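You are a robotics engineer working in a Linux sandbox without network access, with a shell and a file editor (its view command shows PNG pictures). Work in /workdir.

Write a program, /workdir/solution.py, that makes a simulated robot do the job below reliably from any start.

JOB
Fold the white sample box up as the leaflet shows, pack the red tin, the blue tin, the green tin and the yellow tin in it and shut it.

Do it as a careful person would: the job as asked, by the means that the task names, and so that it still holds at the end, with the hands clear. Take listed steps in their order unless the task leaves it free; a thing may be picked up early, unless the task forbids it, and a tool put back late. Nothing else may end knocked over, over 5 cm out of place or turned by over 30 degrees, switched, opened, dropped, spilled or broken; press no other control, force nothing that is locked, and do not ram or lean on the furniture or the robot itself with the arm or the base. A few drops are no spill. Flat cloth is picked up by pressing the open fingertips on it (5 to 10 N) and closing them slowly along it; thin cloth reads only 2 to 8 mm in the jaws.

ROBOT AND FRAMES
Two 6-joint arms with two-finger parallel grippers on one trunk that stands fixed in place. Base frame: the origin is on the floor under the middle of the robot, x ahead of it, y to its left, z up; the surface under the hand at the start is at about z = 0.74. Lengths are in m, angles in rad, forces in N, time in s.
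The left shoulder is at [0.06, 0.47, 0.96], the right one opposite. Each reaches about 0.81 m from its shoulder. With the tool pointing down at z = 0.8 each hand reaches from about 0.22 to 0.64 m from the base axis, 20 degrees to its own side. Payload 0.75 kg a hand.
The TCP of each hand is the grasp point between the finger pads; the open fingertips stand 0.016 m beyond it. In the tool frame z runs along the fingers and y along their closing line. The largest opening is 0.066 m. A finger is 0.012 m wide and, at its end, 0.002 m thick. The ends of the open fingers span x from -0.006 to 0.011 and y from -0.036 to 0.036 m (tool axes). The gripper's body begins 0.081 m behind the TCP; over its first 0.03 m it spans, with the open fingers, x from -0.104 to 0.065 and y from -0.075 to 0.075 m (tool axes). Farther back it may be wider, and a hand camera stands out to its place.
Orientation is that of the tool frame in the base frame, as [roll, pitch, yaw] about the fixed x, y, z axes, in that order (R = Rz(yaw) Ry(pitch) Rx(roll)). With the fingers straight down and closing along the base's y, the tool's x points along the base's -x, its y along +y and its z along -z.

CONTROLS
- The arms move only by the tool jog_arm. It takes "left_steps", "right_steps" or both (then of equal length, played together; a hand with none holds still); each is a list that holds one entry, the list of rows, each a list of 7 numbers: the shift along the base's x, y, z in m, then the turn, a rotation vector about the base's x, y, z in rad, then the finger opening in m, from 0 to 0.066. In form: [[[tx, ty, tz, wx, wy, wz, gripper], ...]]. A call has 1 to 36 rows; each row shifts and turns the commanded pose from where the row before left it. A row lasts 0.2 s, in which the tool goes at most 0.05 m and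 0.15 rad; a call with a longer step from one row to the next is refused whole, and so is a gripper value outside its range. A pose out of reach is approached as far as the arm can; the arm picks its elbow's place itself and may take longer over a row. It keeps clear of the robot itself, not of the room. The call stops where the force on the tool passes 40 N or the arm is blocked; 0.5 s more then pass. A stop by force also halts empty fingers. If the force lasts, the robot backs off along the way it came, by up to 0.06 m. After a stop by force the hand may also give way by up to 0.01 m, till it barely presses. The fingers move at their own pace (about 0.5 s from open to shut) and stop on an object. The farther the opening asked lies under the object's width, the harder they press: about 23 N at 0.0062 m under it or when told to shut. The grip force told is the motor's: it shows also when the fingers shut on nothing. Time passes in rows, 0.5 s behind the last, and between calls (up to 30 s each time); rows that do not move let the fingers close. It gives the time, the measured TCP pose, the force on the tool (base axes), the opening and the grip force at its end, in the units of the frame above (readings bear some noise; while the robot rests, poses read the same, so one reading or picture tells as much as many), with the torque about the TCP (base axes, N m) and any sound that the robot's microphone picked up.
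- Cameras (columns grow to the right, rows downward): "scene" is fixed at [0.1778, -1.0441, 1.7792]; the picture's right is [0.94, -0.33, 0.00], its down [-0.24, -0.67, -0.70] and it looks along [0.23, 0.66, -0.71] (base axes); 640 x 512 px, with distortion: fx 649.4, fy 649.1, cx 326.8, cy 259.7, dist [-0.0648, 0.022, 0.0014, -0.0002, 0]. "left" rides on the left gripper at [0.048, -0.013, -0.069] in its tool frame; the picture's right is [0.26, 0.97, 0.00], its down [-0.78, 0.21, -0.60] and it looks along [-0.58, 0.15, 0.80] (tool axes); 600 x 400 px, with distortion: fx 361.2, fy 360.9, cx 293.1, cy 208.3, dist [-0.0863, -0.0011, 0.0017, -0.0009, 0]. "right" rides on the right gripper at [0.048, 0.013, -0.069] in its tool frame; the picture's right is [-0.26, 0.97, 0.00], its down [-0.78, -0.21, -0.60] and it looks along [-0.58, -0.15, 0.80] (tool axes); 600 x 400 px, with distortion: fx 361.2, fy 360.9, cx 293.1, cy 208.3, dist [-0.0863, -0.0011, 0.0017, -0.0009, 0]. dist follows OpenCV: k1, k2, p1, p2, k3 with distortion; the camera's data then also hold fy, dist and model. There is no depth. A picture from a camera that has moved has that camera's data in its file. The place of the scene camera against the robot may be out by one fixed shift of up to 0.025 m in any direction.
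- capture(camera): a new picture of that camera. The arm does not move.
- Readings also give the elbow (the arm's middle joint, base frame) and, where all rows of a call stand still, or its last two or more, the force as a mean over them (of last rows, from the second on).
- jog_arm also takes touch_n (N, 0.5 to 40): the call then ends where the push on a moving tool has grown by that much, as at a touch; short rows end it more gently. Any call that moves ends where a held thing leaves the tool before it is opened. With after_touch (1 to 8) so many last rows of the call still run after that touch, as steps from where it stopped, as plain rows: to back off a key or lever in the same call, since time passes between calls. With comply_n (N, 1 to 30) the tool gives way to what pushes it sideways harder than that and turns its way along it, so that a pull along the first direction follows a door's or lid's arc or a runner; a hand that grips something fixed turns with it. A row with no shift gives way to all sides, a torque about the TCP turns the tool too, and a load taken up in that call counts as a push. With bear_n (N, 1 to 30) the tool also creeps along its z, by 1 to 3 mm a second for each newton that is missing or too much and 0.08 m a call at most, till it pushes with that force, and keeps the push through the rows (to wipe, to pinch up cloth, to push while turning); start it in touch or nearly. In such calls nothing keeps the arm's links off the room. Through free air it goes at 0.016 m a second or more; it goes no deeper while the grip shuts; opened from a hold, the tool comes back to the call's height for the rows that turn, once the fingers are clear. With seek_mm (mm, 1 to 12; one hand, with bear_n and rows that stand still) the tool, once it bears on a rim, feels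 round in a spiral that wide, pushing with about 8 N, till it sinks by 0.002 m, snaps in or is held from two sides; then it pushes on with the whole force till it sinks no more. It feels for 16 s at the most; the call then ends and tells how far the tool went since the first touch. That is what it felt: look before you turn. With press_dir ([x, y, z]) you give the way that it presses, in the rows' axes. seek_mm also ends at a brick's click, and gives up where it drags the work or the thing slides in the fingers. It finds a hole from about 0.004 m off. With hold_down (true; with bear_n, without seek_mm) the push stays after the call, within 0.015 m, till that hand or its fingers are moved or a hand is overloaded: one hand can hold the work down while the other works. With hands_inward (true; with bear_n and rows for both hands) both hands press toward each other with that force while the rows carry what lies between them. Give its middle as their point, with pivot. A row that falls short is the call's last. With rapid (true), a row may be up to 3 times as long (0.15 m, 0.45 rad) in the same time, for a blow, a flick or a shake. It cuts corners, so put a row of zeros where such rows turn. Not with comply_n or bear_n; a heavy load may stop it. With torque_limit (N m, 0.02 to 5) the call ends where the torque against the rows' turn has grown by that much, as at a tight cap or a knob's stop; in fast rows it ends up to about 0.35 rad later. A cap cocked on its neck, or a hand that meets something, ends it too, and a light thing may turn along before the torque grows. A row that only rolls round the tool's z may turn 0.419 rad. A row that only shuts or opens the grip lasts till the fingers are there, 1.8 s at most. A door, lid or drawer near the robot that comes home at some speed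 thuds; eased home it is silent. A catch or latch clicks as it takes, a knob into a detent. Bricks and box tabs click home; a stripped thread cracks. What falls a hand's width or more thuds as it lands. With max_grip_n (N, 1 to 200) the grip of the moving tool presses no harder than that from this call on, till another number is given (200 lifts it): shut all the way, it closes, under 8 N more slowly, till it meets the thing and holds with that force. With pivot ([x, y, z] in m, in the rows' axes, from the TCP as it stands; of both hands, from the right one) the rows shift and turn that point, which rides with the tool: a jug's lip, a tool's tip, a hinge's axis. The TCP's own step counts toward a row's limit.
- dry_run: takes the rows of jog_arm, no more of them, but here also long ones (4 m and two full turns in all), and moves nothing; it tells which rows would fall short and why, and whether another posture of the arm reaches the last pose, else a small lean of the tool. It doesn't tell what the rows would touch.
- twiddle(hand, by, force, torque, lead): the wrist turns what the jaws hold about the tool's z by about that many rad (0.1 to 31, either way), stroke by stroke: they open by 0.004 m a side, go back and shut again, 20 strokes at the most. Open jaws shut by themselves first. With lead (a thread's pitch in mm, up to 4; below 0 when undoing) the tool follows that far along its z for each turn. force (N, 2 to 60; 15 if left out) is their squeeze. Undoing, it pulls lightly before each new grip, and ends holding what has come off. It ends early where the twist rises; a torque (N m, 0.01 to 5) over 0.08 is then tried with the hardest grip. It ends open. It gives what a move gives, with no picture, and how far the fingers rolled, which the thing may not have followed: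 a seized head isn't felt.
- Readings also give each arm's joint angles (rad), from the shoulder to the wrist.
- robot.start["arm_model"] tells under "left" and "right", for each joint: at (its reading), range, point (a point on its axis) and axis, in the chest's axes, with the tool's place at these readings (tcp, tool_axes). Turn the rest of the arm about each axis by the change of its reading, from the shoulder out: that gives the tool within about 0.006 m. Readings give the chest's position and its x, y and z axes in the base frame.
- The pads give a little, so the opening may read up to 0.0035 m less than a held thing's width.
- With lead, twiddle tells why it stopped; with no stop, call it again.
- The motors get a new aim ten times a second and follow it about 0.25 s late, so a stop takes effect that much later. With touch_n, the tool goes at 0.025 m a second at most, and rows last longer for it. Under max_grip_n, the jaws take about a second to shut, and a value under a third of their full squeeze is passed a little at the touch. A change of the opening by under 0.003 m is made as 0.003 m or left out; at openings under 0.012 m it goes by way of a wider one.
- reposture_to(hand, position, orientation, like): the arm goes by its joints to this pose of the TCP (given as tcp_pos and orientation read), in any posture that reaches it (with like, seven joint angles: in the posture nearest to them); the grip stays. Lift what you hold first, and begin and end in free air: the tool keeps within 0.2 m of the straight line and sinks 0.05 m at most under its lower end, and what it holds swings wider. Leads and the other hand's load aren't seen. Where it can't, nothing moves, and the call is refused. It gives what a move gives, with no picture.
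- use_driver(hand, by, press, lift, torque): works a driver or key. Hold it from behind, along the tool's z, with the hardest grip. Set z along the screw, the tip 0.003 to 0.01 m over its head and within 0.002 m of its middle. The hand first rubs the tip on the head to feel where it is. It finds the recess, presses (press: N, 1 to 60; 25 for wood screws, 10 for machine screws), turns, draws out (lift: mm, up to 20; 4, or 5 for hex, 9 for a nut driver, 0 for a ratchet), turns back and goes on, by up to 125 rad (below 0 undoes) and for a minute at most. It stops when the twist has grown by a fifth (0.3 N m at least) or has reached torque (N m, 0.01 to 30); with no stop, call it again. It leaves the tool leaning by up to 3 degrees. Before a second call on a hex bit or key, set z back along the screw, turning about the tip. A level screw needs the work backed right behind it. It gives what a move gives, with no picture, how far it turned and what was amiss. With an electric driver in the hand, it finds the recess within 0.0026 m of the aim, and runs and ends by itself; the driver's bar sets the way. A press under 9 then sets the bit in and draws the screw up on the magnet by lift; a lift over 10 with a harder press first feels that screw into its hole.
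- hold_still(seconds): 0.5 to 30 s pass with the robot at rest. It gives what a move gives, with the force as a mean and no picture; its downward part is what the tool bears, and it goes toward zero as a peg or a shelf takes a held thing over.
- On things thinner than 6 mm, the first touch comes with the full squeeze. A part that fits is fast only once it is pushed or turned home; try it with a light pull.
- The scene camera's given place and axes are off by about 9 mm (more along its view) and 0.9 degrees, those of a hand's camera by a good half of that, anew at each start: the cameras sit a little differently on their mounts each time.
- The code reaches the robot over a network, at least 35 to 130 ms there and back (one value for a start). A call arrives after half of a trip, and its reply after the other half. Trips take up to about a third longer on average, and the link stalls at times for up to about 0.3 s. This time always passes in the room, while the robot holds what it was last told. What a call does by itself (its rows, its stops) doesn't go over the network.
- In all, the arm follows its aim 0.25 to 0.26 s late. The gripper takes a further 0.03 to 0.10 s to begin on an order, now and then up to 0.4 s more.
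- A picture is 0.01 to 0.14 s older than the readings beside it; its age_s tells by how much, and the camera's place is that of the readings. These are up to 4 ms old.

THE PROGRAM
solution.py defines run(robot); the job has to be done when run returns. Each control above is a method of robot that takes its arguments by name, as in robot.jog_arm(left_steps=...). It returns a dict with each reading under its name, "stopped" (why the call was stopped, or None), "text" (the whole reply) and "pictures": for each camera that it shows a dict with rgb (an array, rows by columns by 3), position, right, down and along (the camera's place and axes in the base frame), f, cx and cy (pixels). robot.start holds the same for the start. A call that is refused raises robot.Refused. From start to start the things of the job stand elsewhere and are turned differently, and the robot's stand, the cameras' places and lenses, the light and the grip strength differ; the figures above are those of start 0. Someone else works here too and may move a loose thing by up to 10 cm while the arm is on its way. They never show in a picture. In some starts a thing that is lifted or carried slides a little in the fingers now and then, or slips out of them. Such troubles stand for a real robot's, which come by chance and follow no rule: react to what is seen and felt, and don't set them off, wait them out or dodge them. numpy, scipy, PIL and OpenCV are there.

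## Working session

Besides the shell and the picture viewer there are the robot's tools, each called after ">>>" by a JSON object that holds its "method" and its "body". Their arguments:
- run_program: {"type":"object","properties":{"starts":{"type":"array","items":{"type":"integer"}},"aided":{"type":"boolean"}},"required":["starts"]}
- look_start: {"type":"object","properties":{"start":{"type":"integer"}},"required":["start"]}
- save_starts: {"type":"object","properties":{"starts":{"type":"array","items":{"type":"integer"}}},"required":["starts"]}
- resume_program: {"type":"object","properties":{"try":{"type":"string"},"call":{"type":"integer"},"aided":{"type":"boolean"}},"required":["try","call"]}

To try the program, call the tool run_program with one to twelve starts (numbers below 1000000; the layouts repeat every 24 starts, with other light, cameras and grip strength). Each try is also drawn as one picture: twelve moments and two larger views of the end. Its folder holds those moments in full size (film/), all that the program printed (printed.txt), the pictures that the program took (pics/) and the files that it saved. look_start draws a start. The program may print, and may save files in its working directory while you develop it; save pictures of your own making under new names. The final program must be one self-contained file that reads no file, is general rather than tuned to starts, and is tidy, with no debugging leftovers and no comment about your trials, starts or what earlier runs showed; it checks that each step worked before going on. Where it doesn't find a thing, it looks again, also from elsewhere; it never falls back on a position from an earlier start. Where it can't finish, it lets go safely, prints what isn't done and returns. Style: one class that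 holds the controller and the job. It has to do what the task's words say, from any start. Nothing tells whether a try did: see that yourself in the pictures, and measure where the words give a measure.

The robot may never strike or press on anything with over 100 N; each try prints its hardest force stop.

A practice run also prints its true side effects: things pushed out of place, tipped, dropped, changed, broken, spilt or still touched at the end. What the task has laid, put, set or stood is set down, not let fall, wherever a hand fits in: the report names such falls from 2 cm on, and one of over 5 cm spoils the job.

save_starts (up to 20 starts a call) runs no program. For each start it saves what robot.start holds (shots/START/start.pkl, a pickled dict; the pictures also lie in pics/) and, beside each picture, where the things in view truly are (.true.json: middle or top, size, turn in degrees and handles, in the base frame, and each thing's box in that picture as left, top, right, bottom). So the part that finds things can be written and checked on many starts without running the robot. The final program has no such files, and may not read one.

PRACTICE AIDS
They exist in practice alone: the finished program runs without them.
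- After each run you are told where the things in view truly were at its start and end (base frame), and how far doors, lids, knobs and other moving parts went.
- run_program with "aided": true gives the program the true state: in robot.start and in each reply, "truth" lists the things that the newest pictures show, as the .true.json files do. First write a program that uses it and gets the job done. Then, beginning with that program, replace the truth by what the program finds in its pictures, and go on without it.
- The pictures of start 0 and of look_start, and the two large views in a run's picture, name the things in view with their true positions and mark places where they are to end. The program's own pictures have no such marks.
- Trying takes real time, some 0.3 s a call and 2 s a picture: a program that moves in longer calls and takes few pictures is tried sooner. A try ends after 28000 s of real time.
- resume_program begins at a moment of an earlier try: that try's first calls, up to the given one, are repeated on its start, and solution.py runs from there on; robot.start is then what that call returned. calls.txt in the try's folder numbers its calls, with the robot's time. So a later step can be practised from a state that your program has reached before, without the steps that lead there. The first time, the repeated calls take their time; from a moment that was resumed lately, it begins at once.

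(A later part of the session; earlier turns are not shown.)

```bash
cd /workdir; cat dev/core.py
```

```text
"""Folds the white sample box, packs the four tins in it and shuts it."""
import contextlib
import functools
import itertools
import re

import cv2
import numpy as np
from scipy.optimize import least_squares
from scipy.spatial.transform import Rotation

HANDS = ("left", "right")
OTHER = {"left": "right", "right": "left"}
SIDE = {"left": 1, "right": -1}
X, Y, Z = np.eye(3)
TABLE = 0.74
OPEN = 0.066
ROW = 0.2
HOLD = 15  # N with which a hand holds the box down
BENCH = (0.392, -0.005)  # where both hands reach every part of the box

# The arm: links, joint ranges, the hand camera's mount and the middle of the fingertips (tool axes).
SHOULDER = {hand: np.array([0.06, 0.47 * SIDE[hand], 0.96]) for hand in HANDS}
UPPER_ARM = np.array([0.05955, 0.0, 0.3])
FOREARM = 0.3
WRIST_TO_TCP = 0.19974
JOINT_LOW = np.array([-3.0, -1.7, 0.27, -2.9, 0.25, -3.0])
JOINT_HIGH = np.array([3.0, 1.21, 3.0, 2.9, 2.17, 3.0])
SOFTNESS = np.array([0.37, 0.31, 0.16, 0.7, 0.7, 0.5])  # degrees per N m
CAMERA_PLACE = {hand: np.array([0.0477, -0.0126 * SIDE[hand], -0.0692]) for hand in HANDS}
CAMERA_TURN = {"left": np.radians([-31.15, -23.98, 72.48]), "right": np.radians([-25.67, -33.36, 100.85])}
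TIP = np.array([0.004, 0.0, 0.0151])
CORNER = 0.0047
# The hand's body as blocks (middle, half size) from the fingertips: rail, camera bar and wrist.
BODY = np.array([[[-0.002, 0, -0.105], [0.018, 0.072, 0.017]],
                 [[-0.025, 0, -0.122], [0.087, 0.024, 0.03]],
                 [[-0.004, 0, -0.185], [0.033, 0.036, 0.065]]])
# Spread of an arm's unknowns: joint zeros, its foot's shift and lean, its camera's shift and turn.
ARM_SPREAD = np.r_[[0.03] * 6, [0.005] * 3, [0.004] * 2, [0.006] * 3, [0.008] * 3]

# The blank in mm, as it lies flat: x runs to its right side, y to the lid. Each panel has a parent,
# a point on its crease, the crease's axis and the right half (or right one of a pair) of its outline.
CARD = 0.003
BLANK = (
    ("floor", None, (0, 0), (1, 0), [(91.5, -81.5), (91.5, 81.5)]),
    ("side*", "floor", (91.5, 0), (0, -1), [(91.5, -78.3), (130.8, -78.3), (130.8, 78.3), (91.5, 78.3)]),
    ("front ear*", "side*", (0, -78.3), (-1, 0),
     [(94.7, -127.5), (118.6, -127.5), (128.9, -108.5), (128.9, -78.3), (94.7, -78.3)]),
    ("back ear*", "side*", (0, 78.3), (1, 0), [(94.5, 78.3), (128.5, 78.3), (128.5, 104), (118.4, 124), (94.5, 124)]),
    ("front", "floor", (0, -81.5), (-1, 0), [(91.5, -120.5), (91.5, -81.5)]),
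    ("rim", "front", (0, -120.5), (-1, 0), [(87.3, -127.5), (87.3, -120.5)]),
    ("inner", "rim", (0, -127.5), (-1, 0), [(85, -163), (87.3, -127.5)]),
    ("back", "floor", (0, 81.5), (1, 0), [(91.5, 81.5), (91.5, 120.5)]),
    ("lid", "back", (0, 120.5), (1, 0), [(87.2, 120.5), (87.2, 271), (80, 274)]),
    ("wing*", "lid", (87.2, 0), (0, -1),
     [(87.2, 126), (94.5, 128.2), (101.5, 134), (109, 144), (117.3, 160), (117.3, 253), (87.2, 265)]),
    ("flap", "lid", (0, 274), (1, 0), [(80, 274), (71, 300.5)]),
)
TAB = [(33, -163), (34, -166), (65, -166), (66, -163)]
SLOT = [(32, -72.5), (68, -72.5), (68, -76.5), (32, -76.5)]
FRONT = ("front", "rim", "inner")

# Each tin's hue, the hue's reach, its least saturation and its place in the box in mm.
TINS = {"red": (0, 18, 0.5, (-40, 31)), "blue": (222, 22, 0.5, (40, 31)),
        "green": (138, 28, 0.35, (-40, -25)), "yellow": (45, 12, 0.6, (40, -25))}
TIN_LID, TIN_GRIP, CARRY = TABLE + 0.018, TABLE + 0.0095, TABLE + 0.056


class Unfinished(Exception):
    """A step could not be done."""


class Stopped(Unfinished):
    """The robot stopped a move."""


class BoxPacker:
    """The controller and the job."""

    def __init__(self, robot):
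        self.robot = robot
        self.reading = robot.start
        self.calibration = {hand: np.zeros(len(ARM_SPREAD)) for hand in HANDS}
        self.aim = {hand: self.joints(hand) for hand in HANDS}
        self.goal = {hand: self.joints(hand) for hand in HANDS}
        self.way = {hand: np.ones(6) for hand in HANDS}
        self.astray, self.touched = (), ()
        self.carrying, self.clicks = False, 0
        self.tins, self.bench = {}, np.array(BENCH)
        self.grip = {hand: OPEN for hand in HANDS}
        self.force = {hand: np.zeros(3) for hand in HANDS}
        self.effort = dict.fromkeys(HANDS, 1.0)
        self.leaflet_foot = 0.6
        self.build_blank()
        self.box_place = np.array([0.0, 0.0, TABLE + CARD / 2])
        self.box_axes = np.eye(3)
        self.fold = np.zeros(len(self.names))

    # ------------------------------------------------------------------ kinematics

    @staticmethod
    def turn(vector):
        """Matrix of a rotation vector."""
        x, y, z = vector
        angle = np.sqrt(x * x + y * y + z * z) + 1e-12
        cross = np.array([[0, -z, y], [z, 0, -x], [-y, x, 0]]) / angle
        return np.eye(3) + np.sin(angle) * cross + (1 - np.cos(angle)) * cross @ cross

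    @staticmethod
    def turn_vector(matrix):
        return Rotation.from_matrix(matrix).as_rotvec()

    @staticmethod
    def unit(vector):
        return np.asarray(vector, float) / (np.linalg.norm(vector, axis=-1, keepdims=True) + 1e-12)

    def pointing(self, azimuth, tilt, roll=0.0):
        """Tool axes with the fingers tilted from straight down toward an azimuth (degrees)."""
        azimuth, tilt, roll = np.radians([azimuth, tilt, roll])
        return self.turn(Z * azimuth) @ self.turn(Y * (np.pi - tilt)) @ self.turn(Z * roll)

    def tool_axes(self, along, closing):
        """Tool axes with the fingers along one way and closing as nearly as can be along another."""
        across = self.unit(np.cross(closing, along))
        return np.column_stack([across, np.cross(self.unit(along), across), self.unit(along)])

    def links(self, hand, q):
        """Elbow, wrist, TCP, tool axes and joint axes for the joint angles q."""
        frames = [np.eye(3)]
        for axis, angle in zip((Z, Y, Y, Z, Y, Z), q):
            frames.append(frames[-1] @ self.turn(axis * angle))
        elbow = SHOULDER[hand] + frames[2] @ UPPER_ARM
        wrist = elbow + frames[3][:, 2] * FOREARM
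        axes = np.array([frame[:, column] for frame, column in zip(frames, (2, 1, 1, 2, 1, 2))])
        return elbow, wrist, wrist + frames[6][:, 2] * WRIST_TO_TCP, frames[6], axes

    def solve(self, hand, tcp, axes):
        """Joint angles for a TCP pose; out of reach, the elbow's angle lies under its range."""
        wrist = tcp - WRIST_TO_TCP * axes[:, 2] - SHOULDER[hand]
        upper, crank = np.linalg.norm(UPPER_ARM), np.arctan2(UPPER_ARM[0], UPPER_ARM[2])
        cosine = (wrist @ wrist - upper ** 2 - FOREARM ** 2) / (2 * upper * FOREARM)
        bend = np.arccos(np.clip(cosine, -1, 1))
        waist = np.arctan2(wrist[1], wrist[0])
        shoulder = (np.arctan2(np.hypot(*wrist[:2]), wrist[2]) - crank
                    - np.arctan2(FOREARM * np.sin(bend), upper + FOREARM * np.cos(bend)))
        rest = (self.turn(Z * waist) @ self.turn(Y * (shoulder + bend + crank))).T @ axes
        return np.array([waist, shoulder, bend + crank - max(cosine - 1, 0), np.arctan2(rest[1, 2], rest[0, 2]),
                         np.arccos(np.clip(rest[2, 2], -1, 1)), np.arctan2(rest[2, 1], -rest[2, 0])])

    def joints(self, hand):
        """Joint angles as read; the TCP reading tells them more finely than the encoders do."""
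        axes = Rotation.from_euler("xyz", self.reading[hand + "_orientation"]).as_matrix()
        return self.solve(hand, np.array(self.reading[hand + "_tcp_pos"]), axes)

    def tip(self, hand, q=None, calibration=None):
        """True place and axes of the fingertips for read joint angles."""
        c = self.calibration[hand] if calibration is None else calibration
        _, _, tcp, axes, _ = self.links(hand, (self.joints(hand) if q is None else q) + c[:6])
        lean = self.turn([c[9], c[10], 0])
        return SHOULDER[hand] + c[6:9] + lean @ (tcp + axes @ TIP - SHOULDER[hand]), lean @ axes

    def joints_for(self, hand, place, axes):
        """The joint readings at which the fingertips truly have this pose."""
        c = self.calibration[hand]
        back = self.turn([c[9], c[10], 0]).T
        tcp = SHOULDER[hand] + back @ (place - axes @ TIP - SHOULDER[hand] - c[6:9])
        return self.solve(hand, tcp, back @ axes) - c[:6]

    def camera(self, hand, q=None, calibration=None):
        """True place and axes (right, down, along) of a hand's camera."""
        c = self.calibration[hand] if calibration is None else calibration
        place, axes = self.tip(hand, q, c)
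        return (place + axes @ (CAMERA_PLACE[hand] + c[11:14] - TIP),
                axes @ self.turn(c[14:17]) @ self.turn(CAMERA_TURN[hand]))

    @staticmethod
    def joint_room(q):
        """How far the joints are from the ends of their ranges; negative beyond them."""
        return min(np.min(q - JOINT_LOW), np.min(JOINT_HIGH - q))

    # ------------------------------------------------------------------ motion

    def call(self, name, **arguments):
        reply = getattr(self.robot, name)(**arguments)
        if "left_tcp_pos" in reply:
            self.reading = reply
        self.clicks += str(reply.get("heard")).count("click")
        return reply

    def lead(self, hand, q, way, force):
        """How far the joints' aims must lead them against weight and friction, and to bear on things."""
        elbow, wrist, tcp, axes, joint_axes = self.links(hand, q)
        shoulder = SHOULDER[hand]
        pivots = np.array([shoulder, shoulder, elbow, wrist, wrist, wrist])
        load = np.zeros(6)
        for mass, place, bearers in ((0.79, shoulder + 0.85 * (elbow - shoulder), 2),
                                     (0.73, elbow + 0.62 * (wrist - elbow), 3),
                                     (0.71, wrist + axes @ [-0.02, 0, 0.1], 6)):
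            arm = place - pivots
            load[:bearers] += 9.81 * mass * (arm[:, 0] * joint_axes[:, 1] - arm[:, 1] * joint_axes[:, 0])[:bearers]
        sag = load * [0, 0.19, 0.09, 0.7, 0.7, 0.5]
        sag -= np.cross(joint_axes, tcp + axes @ TIP - pivots) @ force * SOFTNESS
        friction = np.abs(load) * [0, 0.10, 0, 0, 0, 0] + [0.17, 0.25, 0.4, 0.15, 0.25, 0.2]
        return np.radians(way * friction - sag)

    def drive(self, tracks, rest=0, **options):
        """Plays tracks of (joint angles, opening, force), one row each, with sag and friction allowed for."""
        tracks = {hand: [(self.goal[hand], self.grip[hand], self.force[hand])] for hand in self.astray} | tracks
        count = max(len(track) for track in tracks.values()) + rest
        aims = [{} for _ in range(count)]
        for hand, track in tracks.items():
            extreme = self.goal[hand]
            for aim, (q, grip, force) in zip(aims, track + track[-1:] * count):
                change = (q - extreme) * self.way[hand]
                self.way[hand] = np.where(change < -0.0012, -self.way[hand], self.way[hand])
                extreme = np.where((change > 0) | (change < -0.0012), q, extreme)
                lead = self.lead(hand, q, self.way[hand], self.effort[hand] * force)
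                aim[hand] = np.clip(q + lead, JOINT_LOW - 0.05, JOINT_HIGH + 0.005), grip
            self.goal[hand], self.grip[hand], self.force[hand] = track[-1]
        self.play(aims, options)

    def play(self, aims, options):
        """Sends the arms through their aims; goes on after a stop that only says that card left the fingers."""
        self.astray = ()
        while aims:
            rows, sent, sources = {hand: [] for hand in aims[0]}, dict(self.aim), []
            for number, aim in enumerate(aims):
                for step in self.steps_to(aim, sent)[:36 - len(sources)]:
                    for hand, q in step.items():
                        rows[hand].append(self.row(hand, sent[hand], q) + [float(aim[hand][1])])
                    sent.update(step)
                    sources.append(number)
            reply = self.call("jog_arm", **{hand + "_steps": [rows[hand]] for hand in rows}, **options)
            if not reply["stopped"]:
                self.aim = sent
                whole = all(np.allclose(sent[hand], q) for hand, (q, _) in aims[sources[-1]].items())
                aims = aims[sources[-1] + whole:]
                continue
            before = dict(self.aim)
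            for hand in HANDS:
                self.take_over(hand)
            row = re.search(r"in row (\d+)", reply["text"])
            if self.carrying or "held thing" not in reply["stopped"] or not row:
                self.astray = HANDS
                for hand in rows:
                    spared = f"({OTHER[hand]} hand)" in reply["stopped"]
                    self.effort[hand] *= 1 if spared else 0.85
                    if spared and self.force[hand][2] == -HOLD:
                        self.force[hand] = -HOLD * Z
                    else:
                        self.goal[hand], self.force[hand] = self.joints(hand), 0 * Z
                raise Stopped(reply["stopped"])
            aims = [{hand: (before[hand], self.grip[hand]) for hand in HANDS} | aim
                    for aim in aims[sources[int(row.group(1)) - 1]:]]

    def take_over(self, hand):
        """Sets the arm's aim so that it stays where it stands, and the aim is known."""
        q = np.clip(self.joints(hand), JOINT_LOW, JOINT_HIGH)
        self.aim[hand] = q + self.lead(hand, q, 0, 0 * Z)
        _, _, tcp, axes, _ = self.links(hand, self.aim[hand])
        try:
            self.call("reposture_to", hand=hand, position=tcp.tolist(), like=self.reading[hand + "_joint angles"],
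                      orientation=Rotation.from_matrix(axes).as_euler("xyz").tolist())
        except self.robot.Refused:
            self.aim[hand] = q

    def steps_to(self, aim, start):
        """The way to an aim in as few equal steps as the rows' limits allow."""
        for parts in itertools.count(1):
            steps = [{hand: start[hand] + (q - start[hand]) * k / parts for hand, (q, _) in aim.items()}
                     for k in range(parts + 1)]
            rows = [self.row(hand, a[hand], b[hand]) for a, b in zip(steps, steps[1:]) for hand in aim]
            if np.all(np.linalg.norm(np.reshape(rows, (-1, 2, 3)), axis=2) < [0.049, 0.148]):
                return steps[1:]

    def row(self, hand, start, end):
        (here, here_axes), (there, there_axes) = (self.links(hand, q)[2:4] for q in (start, end))
        return [*map(float, there - here), *map(float, self.turn_vector(there_axes @ here_axes.T))]

    def line(self, hand, poses, step):
        """Track along straight lines through poses of (place, axes[, opening[, force]])."""
        last, track = (*self.tip(hand, self.goal[hand]), self.grip[hand], self.force[hand]), []
        for pose in poses:
            pose = tuple(pose) + last[len(pose):]
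            shift, twist, push = pose[0] - last[0], self.turn_vector(pose[1] @ last[1].T), pose[3] - last[3]
            count = int(np.max(np.linalg.norm([shift, twist, push], axis=1) / [step, min(20 * step, 0.13), 6])) + 1
            for share in np.arange(1, count + 1) / count:
                q = self.joints_for(hand, last[0] + share * shift, self.turn(share * twist) @ last[1])
                track.append((q, pose[2], last[3] + share * push))
            last = pose
        return track

    def move(self, hand, *poses, step=0.006, **options):
        """Moves the fingertips in straight lines; step is the way per row."""
        self.drive({hand: self.line(hand, poses, step)}, **options)

    def press(self, hand, force):
        """Changes the force with which a hand bears on what it touches."""
        self.move(hand, (*self.tip(hand, self.goal[hand]), self.grip[hand], force))

    def swing(self, hand, stations, grip):
        """Track through joint-angle stations in free air, slowing toward the end."""
        q, track = self.goal[hand], []
        for station in stations:
            way = np.linalg.norm(self.tip(hand, station)[0] - self.tip(hand, q)[0])
            count = int(max(way / 0.035, np.abs(station - q).max() / 0.125)) + 1
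            track += [(q + (station - q) * k / count, grip, 0 * Z) for k in range(1, count + 1)]
            q = station
        before = track[-2][0] if len(track) > 1 else self.goal[hand]
        return track[:-1] + [(before + (q - before) * share, grip, 0 * Z) for share in (0.6, 0.9, 1.0)]
```

```bash
cd /workdir; cat dev/plan.py dev/job.py
```

```text
    # ------------------------------------------------------------------ keeping clear

    def hand_distance(self, points, pose, opening):
        """Least distances of points from a hand's fingers and from its body."""
        local = (points - pose[0]) @ pose[1]
        x, y, back = np.abs(local[:, 0]), np.abs(local[:, 1]) - opening / 2, -local[:, 2]
        fingers = np.max([-back, back - 0.09, 0.936 * (x - 0.005 - 0.377 * back), x - 0.03,
                          0.92 * (y - 0.002 - 0.42 * back), y - 0.028, -y], axis=0)
        beyond = np.abs(local[:, None] - BODY[:, 0]) - BODY[:, 1]
        body = np.linalg.norm(np.maximum(beyond, 0), axis=2) + np.minimum(beyond.max(2), 0)
        return fingers.min(), body.min()

    @staticmethod
    def hand_points(pose, opening):
        """Points spread over a hand's fingers and over its body."""
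        fingers = [[a * (0.005 + 0.377 * back), b * (opening / 2 + 0.002 + 0.4 * back), -back]
                   for back in (0, 0.02, 0.04, 0.065) for a in (-1, 1) for b in (-1, 1)]
        grid = np.stack(np.meshgrid(np.linspace(-1, 1, 5), np.linspace(-1, 1, 5), (-1, 0, 1)), -1).reshape(-1, 1, 3)
        body = (BODY[:, 0] + grid * BODY[:, 1]).reshape(-1, 3)
        return pose[0] + fingers @ pose[1].T, pose[0] + body @ pose[1].T

    def card_points(self, moving=None):
        """Points on the box's edges and faces, but for a panel that is being moved and those that it carries."""
        origins, axes = self.panels()
        keep = ~self.carries[self.names.index(moving), self.card_panel] if moving else slice(None)
        panel = self.card_panel[keep]
        return origins[panel] + np.einsum("nij,nj->ni", axes[panel], self.card_point[keep])

    def arm_gap(self, q, grip):
        """Distance between the two arms, for joint angles and openings by hand."""
        poses = {hand: self.tip(hand, q[hand]) for hand in HANDS}
        forearms = {hand: np.linspace(*self.links(hand, q[hand])[:2], 9) for hand in HANDS}
        gaps = [np.linalg.norm(forearms["left"][:, None] - forearms["right"], axis=2).min() - 0.08]
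        for hand, other in OTHER.items():
            points = np.vstack(self.hand_points(poses[other], grip[other]))
            gaps += [*self.hand_distance(points, poses[hand], grip[hand]),
                     min(self.hand_distance(forearms[other], poses[hand], grip[hand])) - 0.04]
        return min(gaps)

    def room_gap(self, points):
        """Distance of points from the table, the cloths around the work, the robot's stand and the leaflet."""
        x, y, z = points.T
        cloths = np.maximum(np.minimum(0.32 - np.abs(y), np.maximum(0.57 - x, -0.17 - y)), z - 0.79)
        return min((z - TABLE).min(), cloths.min(), np.maximum(x - 0.178, z - 0.86).min(),
                   np.max([0.82 * (self.leaflet_foot - x + 0.7 * (z - TABLE)), y + 0.12, z - 1.01], axis=0).min())

    def free_gap(self, hand, q, grip, card):
        """How far a hand that is on its way stays from all else."""
        pose = self.tip(hand, q)
        other = OTHER[hand]
        return min(*self.hand_distance(card, pose, grip), self.room_gap(np.vstack(self.hand_points(pose, grip))),
                   self.arm_gap({hand: q, other: self.joints(other)}, {hand: grip, other: self.grip[other]}) - 0.005)

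    def ease(self, hand, place, axes, grip, card):
        """The least room, in m, that the joints and the hand's body have at a pose for work."""
        q, other = self.joints_for(hand, place, axes), OTHER[hand]
        room = 0.15 * self.joint_room(q)
        if room < 0:
            return room
        return min(room, self.room_gap(self.hand_points((place, axes), grip)[1]),
                   self.hand_distance(card, (place, axes), grip)[1],
                   self.arm_gap({hand: q, other: self.joints(other)}, {hand: grip, other: self.grip[other]}))

    def around(self, azimuth, tilt, spread=(40, 15)):
        """Tool axes near a wish (degrees, in the box's axes), the nearest first."""
        steps = [np.arange(-(reach // size), reach // size + 1) * size for reach, size in zip(spread, (10, 5))]
        changes = sorted(itertools.product(*steps), key=lambda change: np.hypot(change[0] / 10, change[1] / 5))
        return [self.turn(Z * self.box_yaw()) @ self.pointing(azimuth + a, tilt + t) for a, t in changes]

    def choose(self, hand, wishes, path, moving=None, enough=0.012):
        """The first of the wished tool axes, or its half turn, that leaves the hand room all along path(axes)."""
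        card, best = self.card_points(moving), (0.0, None)
        for wish in wishes:
            for axes in (wish, wish * [-1, -1, 1]):
                room = np.inf
                for pose in path(axes):
                    room = min(room, self.ease(hand, *pose[:3], card))
                    if room <= best[0]:
                        break
                else:
                    best = (room, axes)
            if best[0] > enough:
                break
        if best[1] is None:
            raise Unfinished(f"the {hand} hand has no room for its work")
        return best[1]

    def route(self, hand, end, grip):
        """Joint-angle stations of a free way to the joint angles end."""
        start, card, wide = self.goal[hand], self.card_points(), max(grip, self.grip[hand])

        def raised(q, height, back):
            place, axes = self.tip(hand, q)
            place = place - back * self.unit((place - SHOULDER[hand]) * [1, 1, 0]) + max(height - place[2], 0) * Z
            return np.clip(self.joints_for(hand, place, axes), JOINT_LOW, JOINT_HIGH)

        enough = min(0.025, *(self.free_gap(hand, q, wide, card) - 0.003 for q in (start, end)))
        best = (-np.inf, None)
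        for height, back in ((0.82, 0), (0.87, 0), (0.87, 0.08), (0.93, 0), (0.93, 0.16), (1.0, 0.05), (1.02, 0.2)):
            stations = [raised(start, height, 0), raised(start, height, back), raised(end, height, back),
                        raised(end, height, 0), end]
            gap = min(self.free_gap(hand, q, wide, card) for a, b in zip([start] + stations, stations)
                      for q in np.linspace(a, b, int(np.abs((b - a) * [3, 3, 2, 1, 1, 0.7]).max() / 0.1) + 2)[1:])
            if gap > best[0]:
                best = (gap, stations)
            if gap >= enough:
                break
        if best[0] < min(enough, 0.003):
            raise Unfinished(f"no free way for the {hand} hand")
        return [b for a, b in zip([start] + best[1], best[1]) if np.abs(b - a).max() > 1e-4] or [end]

    def travel(self, hand, place, axes, grip=None):
        """Takes a hand through free air to a pose."""
        grip = self.grip[hand] if grip is None else grip
        end = self.joints_for(hand, place, axes)
        if self.joint_room(end) < -0.02:
            raise Unfinished(f"a place is out of the {hand} hand's reach")
        self.drive({hand: self.swing(hand, self.route(hand, end, grip), grip)}, rest=1)

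    def park(self, hand):
        """Lets go of the box, and takes the hand out of the other one's way."""
        if self.force[hand].any():
            self.lift_off(hand, 0.07)
        place = np.array([0.33, 0.38 * SIDE[hand], 1.02])
        if np.linalg.norm(self.tip(hand)[0] - place) > 0.03:
            self.travel(hand, place, self.pointing(-20 * SIDE[hand], 10), OPEN)

    def clear(self):
        for hand in sorted(HANDS, key=lambda hand: (self.force[hand].any(), -SIDE[hand] * self.tip(hand)[0][1])):
            self.park(hand)

    # ------------------------------------------------------------------ getting ready

    def viewpoint(self, hand, target, axes, distance):
        """Place of the fingertips at which the camera has a target in the free part of its picture."""
        ray = self.turn(CAMERA_TURN[hand]) @ self.unit([0, -0.18, 1])
        return target - axes @ (CAMERA_PLACE[hand] - TIP + distance * ray)

    def point_camera(self, hand, target, azimuth, slant, distance):
        """Has a camera look at a target toward an azimuth, slanting from straight down (degrees)."""
        to_tool = self.tool_axes(self.turn(CAMERA_TURN[hand]) @ [0, -0.1, 1], Y).T

        def path(sight):
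            axes = sight @ to_tool
            return [(target - distance * sight[:, 2] - axes @ (CAMERA_PLACE[hand] - TIP), axes, OPEN)]

        wishes = [self.pointing(azimuth, slant, roll) for roll in (0, 20, -20, 40, -40, 65, -65, 90)]
        self.travel(hand, *path(self.choose(hand, wishes, path, None, 0.03))[0])

    def sights(self, hand, watching):
        """Targets (mm from the box's middle), azimuths, slants and distances from which a hand sees its work."""
        lid = self.angle("back") + self.angle("lid")
        if watching:
            return [((0, 0, 20), -25, 30, 0.4), ((0, 0, 20), -45, 25, 0.42), ((0, 0, 20), -10, 35, 0.38)]
        if hand == "right" and lid > 140:
            return [((0, -60, 50), 90, 55, 0.22), ((0, -50, 50), 60, 50, 0.25), ((0, -50, 50), 110, 45, 0.25)]
        if hand == "left" and 15 < lid < 140:
            return [((0, 110, 70), -10, 30, 0.34), ((0, 110, 70), -90, 5, 0.35), ((0, 110, 70), -45, 35, 0.36)]
        side = SIDE[hand]
        return [((0, 35 * side, 20), -90 * side, 22, 0.27), ((0, 35 * side, 20), -55 * side, 30, 0.28),
                ((0, 35 * side, 20), -110 * side, 38, 0.27)]

    def look(self, hand, watching=False):
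        """Fits the box to what a hand's camera shows of it."""
        for target, azimuth, slant, distance in self.sights(hand, watching):
            self.point_camera(hand, self.at(*target), azimuth + np.degrees(self.box_yaw()), slant, distance)
            if self.refit(self.snap(hand)):
                self.touched = ()
                return
        raise Unfinished("the box was not recognised")

    def look_for_blank(self):
        """Returns a view from high up in which the flat blank was found."""
        box = self.box_place, self.box_axes
        for hand, target in (("left", (0.46, 0.06)), ("right", (0.42, 0.0)), ("left", (0.36, 0.2)),
                             ("right", (0.4, -0.15)), ("left", (0.55, 0.1))):
            self.park(OTHER[hand])
            axes = self.pointing(-50 * SIDE[hand], 0)
            self.travel(hand, self.viewpoint(hand, np.array([*target, TABLE]), axes, 0.38), axes, OPEN)
            view = self.snap(hand)
            if self.sight_blank(view, 180):
                return view
            self.box_place, self.box_axes = box
        raise Unfinished("the flat box was not found")

    def survey_poses(self, hand, count, seed):
        """Poses, as unlike one another as can be, from which the camera sees much of the blank."""
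        random = np.random.default_rng(seed)
        card, poses = self.card_points(), []
        for _ in range(4000):
            azimuth, tilt, roll, distance = random.uniform([-90, -5, -180, 0.2], [90, 45, 180, 0.29])
            axes = self.pointing(azimuth - 50 * SIDE[hand], tilt, roll)
            place = self.viewpoint(hand, self.at(0, random.uniform(-50, 110), 0), axes, distance)
            q = self.joints_for(hand, place, axes)
            if (self.joint_room(q) > 0.12 and place[2] > 0.83 and self.camera(hand, q)[1][2] @ [0, -0.18, 1] < -0.7
                    and self.free_gap(hand, q, OPEN, card) > 0.05):
                poses.append((place, axes, q))
            if len(poses) == 120:
                break
        chosen = poses[:1]
        while 0 < len(chosen) < count:
            chosen.append(max(poses, key=lambda a: min(np.linalg.norm((a[2] - b[2]) * [3, 2, 1, 1, 1, 0.5])
                                                       for b in chosen)))
        return sorted(chosen, key=lambda pose: pose[2][5])

    def survey(self, count):
        """Finds the blank and, from so many views of it by each camera, where the hands truly are."""
        for attempt in range(3):
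            views = [self.look_for_blank()]
            for hand in HANDS:
                self.park(OTHER[hand])
                for place, axes, _ in self.survey_poses(hand, count + attempt, attempt):
                    self.travel(hand, place, axes)
                    views.append(self.snap(hand))
            if self.calibrate(views):
                return
        raise Unfinished("the arms could not be calibrated on the flat box")

    def get_ready(self):
        for hand in HANDS:
            self.take_over(hand)
        self.clear()
        self.survey(6)

    def lay_out(self):
        """Finds the tins, and from them the leaflet beyond and a working place for the box beside them."""
        for colour in TINS:
            if colour not in self.tins:
                self.find_tin(colour)
        x, y = np.transpose(list(self.tins.values()))
        self.leaflet_foot = max(x.max(), np.median(x) + 0.117) + 0.075
        self.bench = np.array([BENCH[0], np.clip(y[np.argsort(np.abs(x - BENCH[0]))[:2]].max() + 0.24, BENCH[1], 0.03)])

    def bring_blank(self):
        """Brings the blank to its working place, where it lies flat on the bare table, and calibrates on it anew."""
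        self.place_box("left")
        self.free_blank()
        self.survey(9)
```

```bash
cd /workdir; cat dev/see.py
```

```text
    # ------------------------------------------------------------------ the box's shape

    def build_blank(self):
        """Lists the panels, and sample points along their edges."""
        def mirrored(outline):
            return [(-x, y) for x, y in outline[::-1]]

        self.names, self.parents, self.creases, self.outlines = [], [], [], []
        for name, parent, (x, y), (ax, ay), outline in BLANK:
            if name.endswith("*"):
                kinds = ((" right", x, ay, outline), (" left", -x, -ay, mirrored(outline)))
            else:
                kinds = (("", x, ay, outline + mirrored(outline)),)
            for suffix, crease_x, axis_y, corners in kinds:
                self.parents.append(self.names.index(parent.replace("*", suffix)) if parent else None)
                self.names.append(name.replace("*", suffix))
                self.creases.append((np.array([crease_x, y, 0]) / 1000, np.array([ax, axis_y, 0.0])))
                self.outlines.append(np.array(corners, np.float32) / 1000)
        self.carries = np.eye(len(self.names), dtype=bool)
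        for panel in range(len(self.names) - 1, 0, -1):
            self.carries[self.parents[panel]] |= self.carries[panel]
        inner = self.names.index("inner")
        solid = list(enumerate(self.outlines)) + [(inner, np.float32(tab) / 1000) for tab in (TAB, mirrored(TAB))]
        holes = [(0, np.float32(slot) / 1000) for slot in (SLOT, mirrored(SLOT))]
        samples = []
        for number, (panel, corners) in enumerate(solid + holes):
            for a, b in zip(corners, np.roll(corners, -1, 0)):
                count = max(int(np.linalg.norm(b - a) / 0.004), 1)
                out = self.unit([b[1] - a[1], a[0] - b[0]])
                for share in (np.arange(count) + 0.5) / count:
                    point = a + share * (b - a)
                    beside = [other for other, shape in solid if number < len(solid)
                              and cv2.pointPolygonTest(shape, tuple(point + 0.0005 * out), False) > 0]
                    if panel not in beside:
                        samples.append([*point, 0, *out, 0, panel, max(panel, beside[0]) if beside else 0])
        samples = np.array(samples)
        self.edge_point, self.edge_out = samples[:, :3], samples[:, 3:6]
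        self.edge_panel, self.edge_crease = samples[:, 6:].T.astype(int)
        grid = np.stack(np.meshgrid(np.arange(-0.12, 0.13, 0.015), np.arange(-0.155, 0.3, 0.015), 0), -1).reshape(-1, 3)
        owner, inside = np.nonzero([self.outside(panel, grid) < 0 for panel in range(len(self.names))])
        self.card_point, self.card_panel = np.r_[self.edge_point, grid[inside]], np.r_[self.edge_panel, owner]

    def panels(self, fold=None):
        """Origin and axes that take each panel from the flat blank to its place in the room."""
        fold = self.fold if fold is None else fold
        origins, axes = [self.box_place], [self.box_axes]
        for panel in range(1, len(self.names)):
            point, axis = self.creases[panel]
            parent = self.parents[panel]
            axes.append(axes[parent] @ self.turn(axis * fold[panel]))
            origins.append(origins[parent] + (axes[parent] - axes[panel]) @ point)
        return np.array(origins), np.array(axes)

    def outside(self, panel, points):
        """How far points in a panel's plane lie outside its outline; negative within."""
        corners = self.outlines[panel]
        along = np.roll(corners, -1, 0) - corners
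        normals = self.unit(np.c_[along[:, 1], -along[:, 0]])
        return (points[..., :2] @ normals.T - (corners * normals).sum(1)).max(-1)

    def at(self, x, y, z):
        """A point given in mm from the middle of the box's floor, z from the table."""
        return self.box_place + self.box_axes @ (np.array([x, y, z]) / 1000 - Z * CARD / 2)

    def in_box(self, point):
        """A point of the room in mm from the middle of the box's floor."""
        return (point - self.box_place) @ self.box_axes * 1000

    def folded(self, angles):
        """The creases' angles with those of some panels, given by name in degrees, replaced."""
        fold = self.fold.copy()
        for name, degrees in angles.items():
            fold[self.names.index(name)] = np.radians(degrees)
        return fold

    def panel_pose(self, name, degrees):
        """Origin and axes of a panel with its own crease, or with those named, folded by so many degrees."""
        angles = degrees if isinstance(degrees, dict) else {} if degrees is None else {name: degrees}
        return [part[self.names.index(name)] for part in self.panels(self.folded(angles))]

    def on(self, name, point, degrees=None):
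        """Where a point of a panel lies that is given in mm as on the flat blank."""
        origin, axes = self.panel_pose(name, degrees)
        return origin + axes @ np.array(point) / 1000

    def panel_axes(self, name, degrees=None):
        return self.panel_pose(name, degrees)[1]

    def face(self, name, degrees=None):
        """The way that a panel's inside faces."""
        return self.panel_axes(name, degrees)[:, 2]

    def angle(self, name):
        return np.degrees(self.fold[self.names.index(name)])

    def expect(self, angles):
        self.fold = self.folded(angles)

    def box_yaw(self):
        return np.arctan2(self.box_axes[1, 0], self.box_axes[0, 0])

    # ------------------------------------------------------------------ pictures

    @staticmethod
    def project(view, points):
        """Pixels of points in the room."""
        place, axes = view["pose"]
        local = (points - place) @ axes
        x, y = (local[..., k] / np.maximum(local[..., 2], 1e-4) for k in (0, 1))
        k1, k2, p1, p2, _ = view["dist"]
        x, y = np.clip(x, -1.3, 1.3), np.clip(y, -1.0, 1.0)
        r2 = x * x + y * y
        gain = 1 + k1 * r2 + k2 * r2 * r2
        return np.stack([(x * gain + 2 * p1 * x * y + p2 * (r2 + 2 * x * x)) * view["f"] + view["cx"],
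                         (y * gain + 2 * p2 * x * y + p1 * (r2 + 2 * y * y)) * view["fy"] + view["cy"]], -1)

    @staticmethod
    def pick(image, pixels, beyond=0):
        """Values of an image at an array of pixels (rows of lists of them)."""
        pixels = pixels.astype(np.float32)
        return cv2.remap(image, pixels[..., 0], pixels[..., 1], cv2.INTER_LINEAR, borderValue=beyond)

    def snap(self, hand):
        return self.make_view(hand, self.call("capture", camera=hand)["pictures"][hand])

    def make_view(self, hand, picture):
        """A hand camera's picture with its true pose, its whiteness and where the dark robot hides things."""
        rgb = picture["rgb"].astype(np.float32)
        white = cv2.GaussianBlur(rgb.min(2), (0, 0), 0.7)
        level = np.percentile(white, 97)
        dark = (cv2.GaussianBlur(rgb.max(2), (0, 0), 1.0) < 0.4 * level).astype(np.uint8)
        dark = cv2.dilate(cv2.morphologyEx(dark, cv2.MORPH_OPEN, np.ones((13, 13))), np.ones((11, 11)))
        return dict(picture, hand=hand, q=self.joints(hand), pose=self.camera(hand), white=white / level, dark=dark,
                    opening=self.reading[hand + "_grip_width"])

    def visible_edges(self, view, fold=None, only=None):
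        """Points on the box's edges that a view shows: place, way along the edge, way off the card, panel."""
        fold = self.fold if fold is None else fold
        origins, axes = self.panels(fold)
        eye = view["pose"][0]
        keep = (self.edge_crease == 0) | (np.abs(fold[self.edge_crease]) > 0.7)
        if only is not None:
            keep &= only[self.edge_panel]
        panel, crease = self.edge_panel[keep], self.edge_crease[keep]
        points = origins[panel] + np.einsum("nij,nj->ni", axes[panel], self.edge_point[keep])
        out = np.einsum("nij,nj->ni", axes[panel], self.edge_out[keep])
        normal = axes[panel][:, :, 2]
        facing = (self.unit(eye - points) * normal).sum(1)
        points = points + np.sign(facing)[:, None] * normal * CARD / 2
        sees_inside = ((eye - origins) * axes[:, :, 2]).sum(1) > 0
        neighbour = np.where(crease == panel, np.array([0] + self.parents[1:])[crease], crease)
        keep = (np.abs(facing) > 0.1) & ((crease == 0) | ((facing < 0) & sees_inside[neighbour]))
        for other in range(len(self.names)):
            near, far = (eye - origins[other]) @ axes[other], (points - origins[other]) @ axes[other]
            through = (near[2] * far[:, 2] < 0) & (np.abs(far[:, 2]) > 0.002) & (panel != other)
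            if through.any():
                hit = near + (far[through] - near) * (near[2] / (near[2] - far[through, 2:]))
                keep[through] &= self.outside(other, hit) > 0.002
        return points[keep], np.cross(normal, out)[keep], out[keep], panel[keep]

    def edge_profiles(self, view, edges, reach):
        """Across each edge point: the drop in whiteness at offsets up to reach, and where the picture tells it."""
        points, along, out, _ = edges
        pixels = self.project(view, points)
        tangent = self.unit(self.project(view, points + 1e-4 * along) - pixels)
        across = np.c_[tangent[:, 1], -tangent[:, 0]]
        across *= np.sign(((self.project(view, points + 1e-4 * out) - pixels) * across).sum(1))[:, None]
        offsets = np.arange(-reach - 2, reach + 2.01, 0.5)
        spots = pixels[:, None] + offsets[:, None] * across[:, None]
        white = self.pick(view["white"], spots)
        clear = self.pick(view["dark"], spots, 1) == 0
        clear &= np.all((spots > 3) & (spots < np.array(view["white"].shape[::-1]) - 4), axis=2)
        return pixels, across, offsets[2:-2], white[:, :-4] - white[:, 4:], clear[:, 2:-2]

    def match_edges(self, view, reach):
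        """Pairs the visible edge points with the nearest card edges in the picture."""
        edges = self.visible_edges(view)
        pixels, across, offsets, drop, clear = self.edge_profiles(view, edges, reach)
        peak = (drop >= np.roll(drop, 1, 1)) & (drop > np.roll(drop, -1, 1)) & (np.abs(offsets) <= reach)
        merit = (peak & clear & (drop > 0.04)) * np.minimum(drop, 0.15) * np.exp(-0.5 * (offsets / reach) ** 2)
        good = np.flatnonzero((merit.max(1) > 0) & clear[:, len(offsets) // 2])
        best = merit[good].argmax(1)
        before, here, after = (drop[good, best + k] for k in (-1, 0, 1))
        offset = offsets[best] + 0.25 * (before - after) / (before - 2 * here + after - 1e-9)
        return edges[0][good], edges[3][good], pixels[good] + offset[:, None] * across[good], across[good]

    def fit_box(self, view, shift, lift, bend, reaches, slack=1.0):
        """Fits the box's pose and creases, and the camera's pose, to a view; returns how many edge points agree.

        shift, lift and bend say how far the box may have slid, risen and folded (m, m, rad per crease);
        slack scales how far the camera may lie from where the calibration puts it.
        """
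        spread = np.r_[[0.001 * slack] * 3, [0.005 * slack] * 3, shift, shift, lift, lift * 8, lift * 8, shift * 8,
                       np.broadcast_to(bend, self.fold.shape)[1:]] + 1e-7
        total = np.zeros(len(spread))
        for reach in reaches:
            points, panel, found, across = self.match_edges(view, reach)
            if len(points) < 12:
                return 0
            origins, axes = self.panels()
            pixels = self.project(view, points)
            miss = ((pixels - found) * across).sum(1)
            slope = np.stack([((self.project(view, points + 1e-5 * e) - pixels) * across).sum(1)
                              for e in (X, Y, Z)], 1) / 1e-5
            columns = [-slope, -np.cross(points - view["pose"][0], slope),
                       slope, np.cross(points - self.box_place, slope)]
            for k, (point, axis) in list(enumerate(self.creases))[1:]:
                lever = points - origins[k] - axes[k] @ point
                columns.append(np.cross(lever, slope) @ (axes[k] @ axis) * self.carries[k, panel])
            jacobian = np.column_stack(columns)
            step = np.zeros(len(spread))
            for scale in np.maximum(reach / np.array([2.0, 3.0, 4.0, 5.0]), 0.8):
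                weight = 0.2 / scale ** 2 / (1 + ((miss + jacobian @ step) / scale) ** 2) ** 2
                step = -np.linalg.solve(jacobian.T @ (weight[:, None] * jacobian) + np.diag(spread ** -2.0),
                                        jacobian.T @ (weight * miss) + total / spread ** 2)
            total += step
            view["pose"] = (view["pose"][0] + step[:3], self.turn(step[3:6]) @ view["pose"][1])
            self.box_place = self.box_place + step[6:9]
            self.box_axes = self.turn(step[9:12]) @ self.box_axes
            self.fold = self.fold + np.r_[0, step[12:]]
        return int(np.sum(np.abs(miss + jacobian @ step) < 1.0))

    def find_blank(self, view, yaws):
        """Searches the whole table for the flat blank; returns how well its shape matches."""
        cell = 0.004
        xs, ys = np.meshgrid(np.arange(-0.1, 1.0, cell), np.arange(-0.55, 0.6, cell))
        pixels = self.project(view, np.stack([xs, ys, np.full_like(xs, TABLE + CARD)], -1))
        seen = self.pick(view["dark"], pixels, 1) == 0
        rgb = cv2.GaussianBlur(view["rgb"].astype(np.float32), (0, 0), 1.0)
        pale = self.pick(rgb[..., 2] / (rgb[..., 0] + 1), pixels)
        bright = seen & (self.pick(view["white"], pixels) > 0.5)
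        if bright.sum() < 500:
            return 0.0
        limit = cv2.threshold(np.uint8(np.clip(pale[bright], 0, 1.27) * 200), 0, 1, cv2.THRESH_OTSU)[0] / 200
        evidence = np.float32(np.where(bright & (pale > limit), 1, -1) * seen)
        best = (0.0,)
        for yaw in yaws:
            shape = np.zeros((171, 171), np.uint8)
            for outline in self.outlines:
                corners = outline @ self.turn(Z * yaw)[:2, :2].T / cell + 85
                cv2.fillPoly(shape, [np.round(corners * 16).astype(np.int32)], 1, shift=4)
            pattern = 2 * np.float32(shape) - cv2.dilate(shape, np.ones((9, 9)))
            _, score, _, (column, row) = cv2.minMaxLoc(cv2.matchTemplate(evidence, pattern, cv2.TM_CCORR))
            best = max(best, (score / np.abs(pattern).sum(), xs[0, column + 85], ys[row + 85, 0], yaw))
        if best[0] > 0:
            self.box_place = np.array([best[1], best[2], TABLE + CARD / 2])
            self.box_axes = self.turn(Z * best[3])
        return best[0]

    def find_cloth(self, views):
        """Places beyond the blank that all views show blue, and how far each lies from the blank."""
        xs, ys = np.meshgrid(np.arange(0.45, 0.8, 0.004), np.arange(-0.15, 0.25, 0.004))
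        places = np.stack([xs, ys, np.full_like(xs, TABLE + CARD)], -1)
        blue, seen = np.zeros((2, *xs.shape))
        for view in views:
            rgb = cv2.GaussianBlur(view["rgb"].astype(np.float32), (0, 0), 1.5)
            rgb /= np.median(rgb[view["white"] > 0.95], axis=0)
            pixels = self.project(dict(view, pose=self.camera(view["hand"], view["q"])), places)
            colours = self.pick(rgb, pixels)
            lit = colours.max(2) > 0.3
            blue += lit & (colours[..., 2] > 1.4 * colours[..., 0])
            seen += lit
        places = places[(blue > 1) & (blue > 0.75 * seen)]
        flat = self.in_box(places) / 1000
        return places, np.min([self.outside(panel, flat) for panel in range(len(self.names))], axis=0)

    # ------------------------------------------------------------------ calibration

    def fit_mount(self, hand, views):
        """Finds the camera's place on the hand from the outline of the open fingers."""
        shade = np.max([view["rgb"].max(2) for view in views], axis=0).astype(np.float32)
        shade = cv2.GaussianBlur(shade / np.percentile(shade, 80), (0, 0), 0.7)
        points, along = [], []
        for side in (1, -1):
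            y = views[0]["opening"] / 2 - 0.0002
            for start, way, lengths, sense in (([0.0087, y + 0.003, TIP[2]], [0.195, 0.454, -1], (0.002, 0.022), 1),
                                               ([-0.0008, y, TIP[2]], [-0.377, 0.107, -1], (0.002, 0.022), -1),
                                               ([-0.0008, y, TIP[2]], X, (0.002, 0.0075), 1)):
                for length in np.linspace(*lengths, 8):
                    points.append((start + length * np.array(way)) * [1, side, 1])
                    along.append(np.array(way) * [1, side, 1] * side * sense)
        points, along = np.array(points), np.array(along)
        lens = dict(views[0], pose=(CAMERA_PLACE[hand], self.turn(CAMERA_TURN[hand])))

        def outline(shift):
            here = self.project(lens, points - shift)
            return here, self.unit(self.project(lens, points + 1e-5 * along - shift) - here)[..., ::-1] * [1, -1]

        shifts = np.array(list(itertools.product(np.arange(-0.021, 0.022, 0.0015), repeat=3)))
        here, across = outline(shifts[:, None])
        contrast = self.pick(shade, here + 7 * across).clip(0, 0.7) - self.pick(shade, here - 7 * across, 1)
        shift = shifts[contrast.sum(1).argmax()]
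        for reach in (12, 7, 4):
            here, across = outline(shift)
            offsets = np.arange(-reach - 3, reach + 3, 0.25)
            profile = self.pick(shade, here[:, None] + offsets[:, None] * across[:, None], 1)
            found = here + offsets[12 + (profile[:, 16:-8] - profile[:, 8:-16]).argmax(1), None] * across
            shift = least_squares(lambda s: ((outline(s)[0] - found) * across).sum(1), shift,
                                  loss="soft_l1", f_scale=reach / 8, x_scale=0.001).x
        return shift

    def sight_blank(self, view, turn):
        """Finds the flat blank in a view, where it was or turned by up to so many degrees; notes its edges there."""
        view["pose"] = self.camera(view["hand"], view["q"])
        yaws = self.box_yaw() + np.radians(np.arange(-turn, turn, 3))
        for search in (False, True):
            if search and self.find_blank(view, yaws) < 0.1:
                break
            agreeing = self.fit_box(view, 0.05, 0.02, 0, (20, 14, 9, 6, 4, 3, 2), slack=0)
            if agreeing > max(80, 0.72 * self.edges_in_sight(view)):
                points, _, found, across = self.match_edges(view, 2)
                view["marks"] = (points - self.box_place) @ self.box_axes, found, across
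                return True
        return False

    def edges_in_sight(self, view):
        return int(self.edge_profiles(view, self.visible_edges(view), 0)[4].all(1).sum())

    def fit_arms(self, views, mounts):
        """Finds both arms' true geometry and the blank's pose; returns each view's share of edge points that fit."""
        size = len(ARM_SPREAD)
        centre = np.zeros((2, size))
        centre[:, 11:14] = mounts
        spread = ARM_SPREAD.copy()
        spread[11:14] = 0.0003
        levers = np.array([TIP - CAMERA_PLACE[hand] for hand in HANDS])

        def misses(values):
            arms, (x, y, yaw) = values[3:3 + 2 * size].reshape(2, size), values[:3]
            plays = values[3 + 2 * size:].reshape(-1, 6)
            prior = arms - centre
            prior[:, 11:14] += np.cross(arms[:, 14:17], levers)
            parts = []
            for view, play in zip(views, plays):
                points, found, across = view["marks"]
                pose = self.camera(view["hand"], view["q"] + play, arms[HANDS.index(view["hand"])])
                pixels = self.project(dict(view, pose=pose), points @ self.turn(Z * yaw).T + [x, y, TABLE + CARD / 2])
                parts.append(((pixels - found) * across).sum(1) / 1.5)
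            return parts + [(prior / spread).ravel(), (plays / np.repeat([0.001, 0.003], 3)).ravel()]

        guess = np.r_[self.box_place[:2], self.box_yaw(), centre.ravel(), np.zeros(6 * len(views))]
        values = least_squares(lambda v: np.concatenate(misses(v)), guess, x_scale=0.01, max_nfev=10, ftol=1e-4).x
        self.calibration = dict(zip(HANDS, values[3:3 + 2 * size].reshape(2, size)))
        self.box_place = np.array([*values[:2], TABLE + CARD / 2])
        self.box_axes = self.turn(Z * values[2])
        return [np.mean(np.abs(part) < 0.7) for part in misses(values)[:len(views)]]

    def calibrate(self, views):
        """Calibrates the arms on those views of the flat blank that agree; returns whether they are enough."""
        mounts = [self.fit_mount(hand, [view for view in views if view["hand"] == hand]) for hand in HANDS]
        for hand, mount in zip(HANDS, mounts):
            if not self.calibration[hand].any():
                self.calibration[hand][11:14] = mount
        for _ in range(2):
            box, good = (self.box_place, self.box_axes), []
            for view in views:
                if self.sight_blank(view, 18):
                    good.append(view)
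                self.box_place, self.box_axes = box
            while good and min(shares := self.fit_arms(good, mounts)) < 0.8:
                del good[int(np.argmin(shares))]
        return all(sum(view["hand"] == hand for view in good) > len(views) / 4 for hand in HANDS)
```

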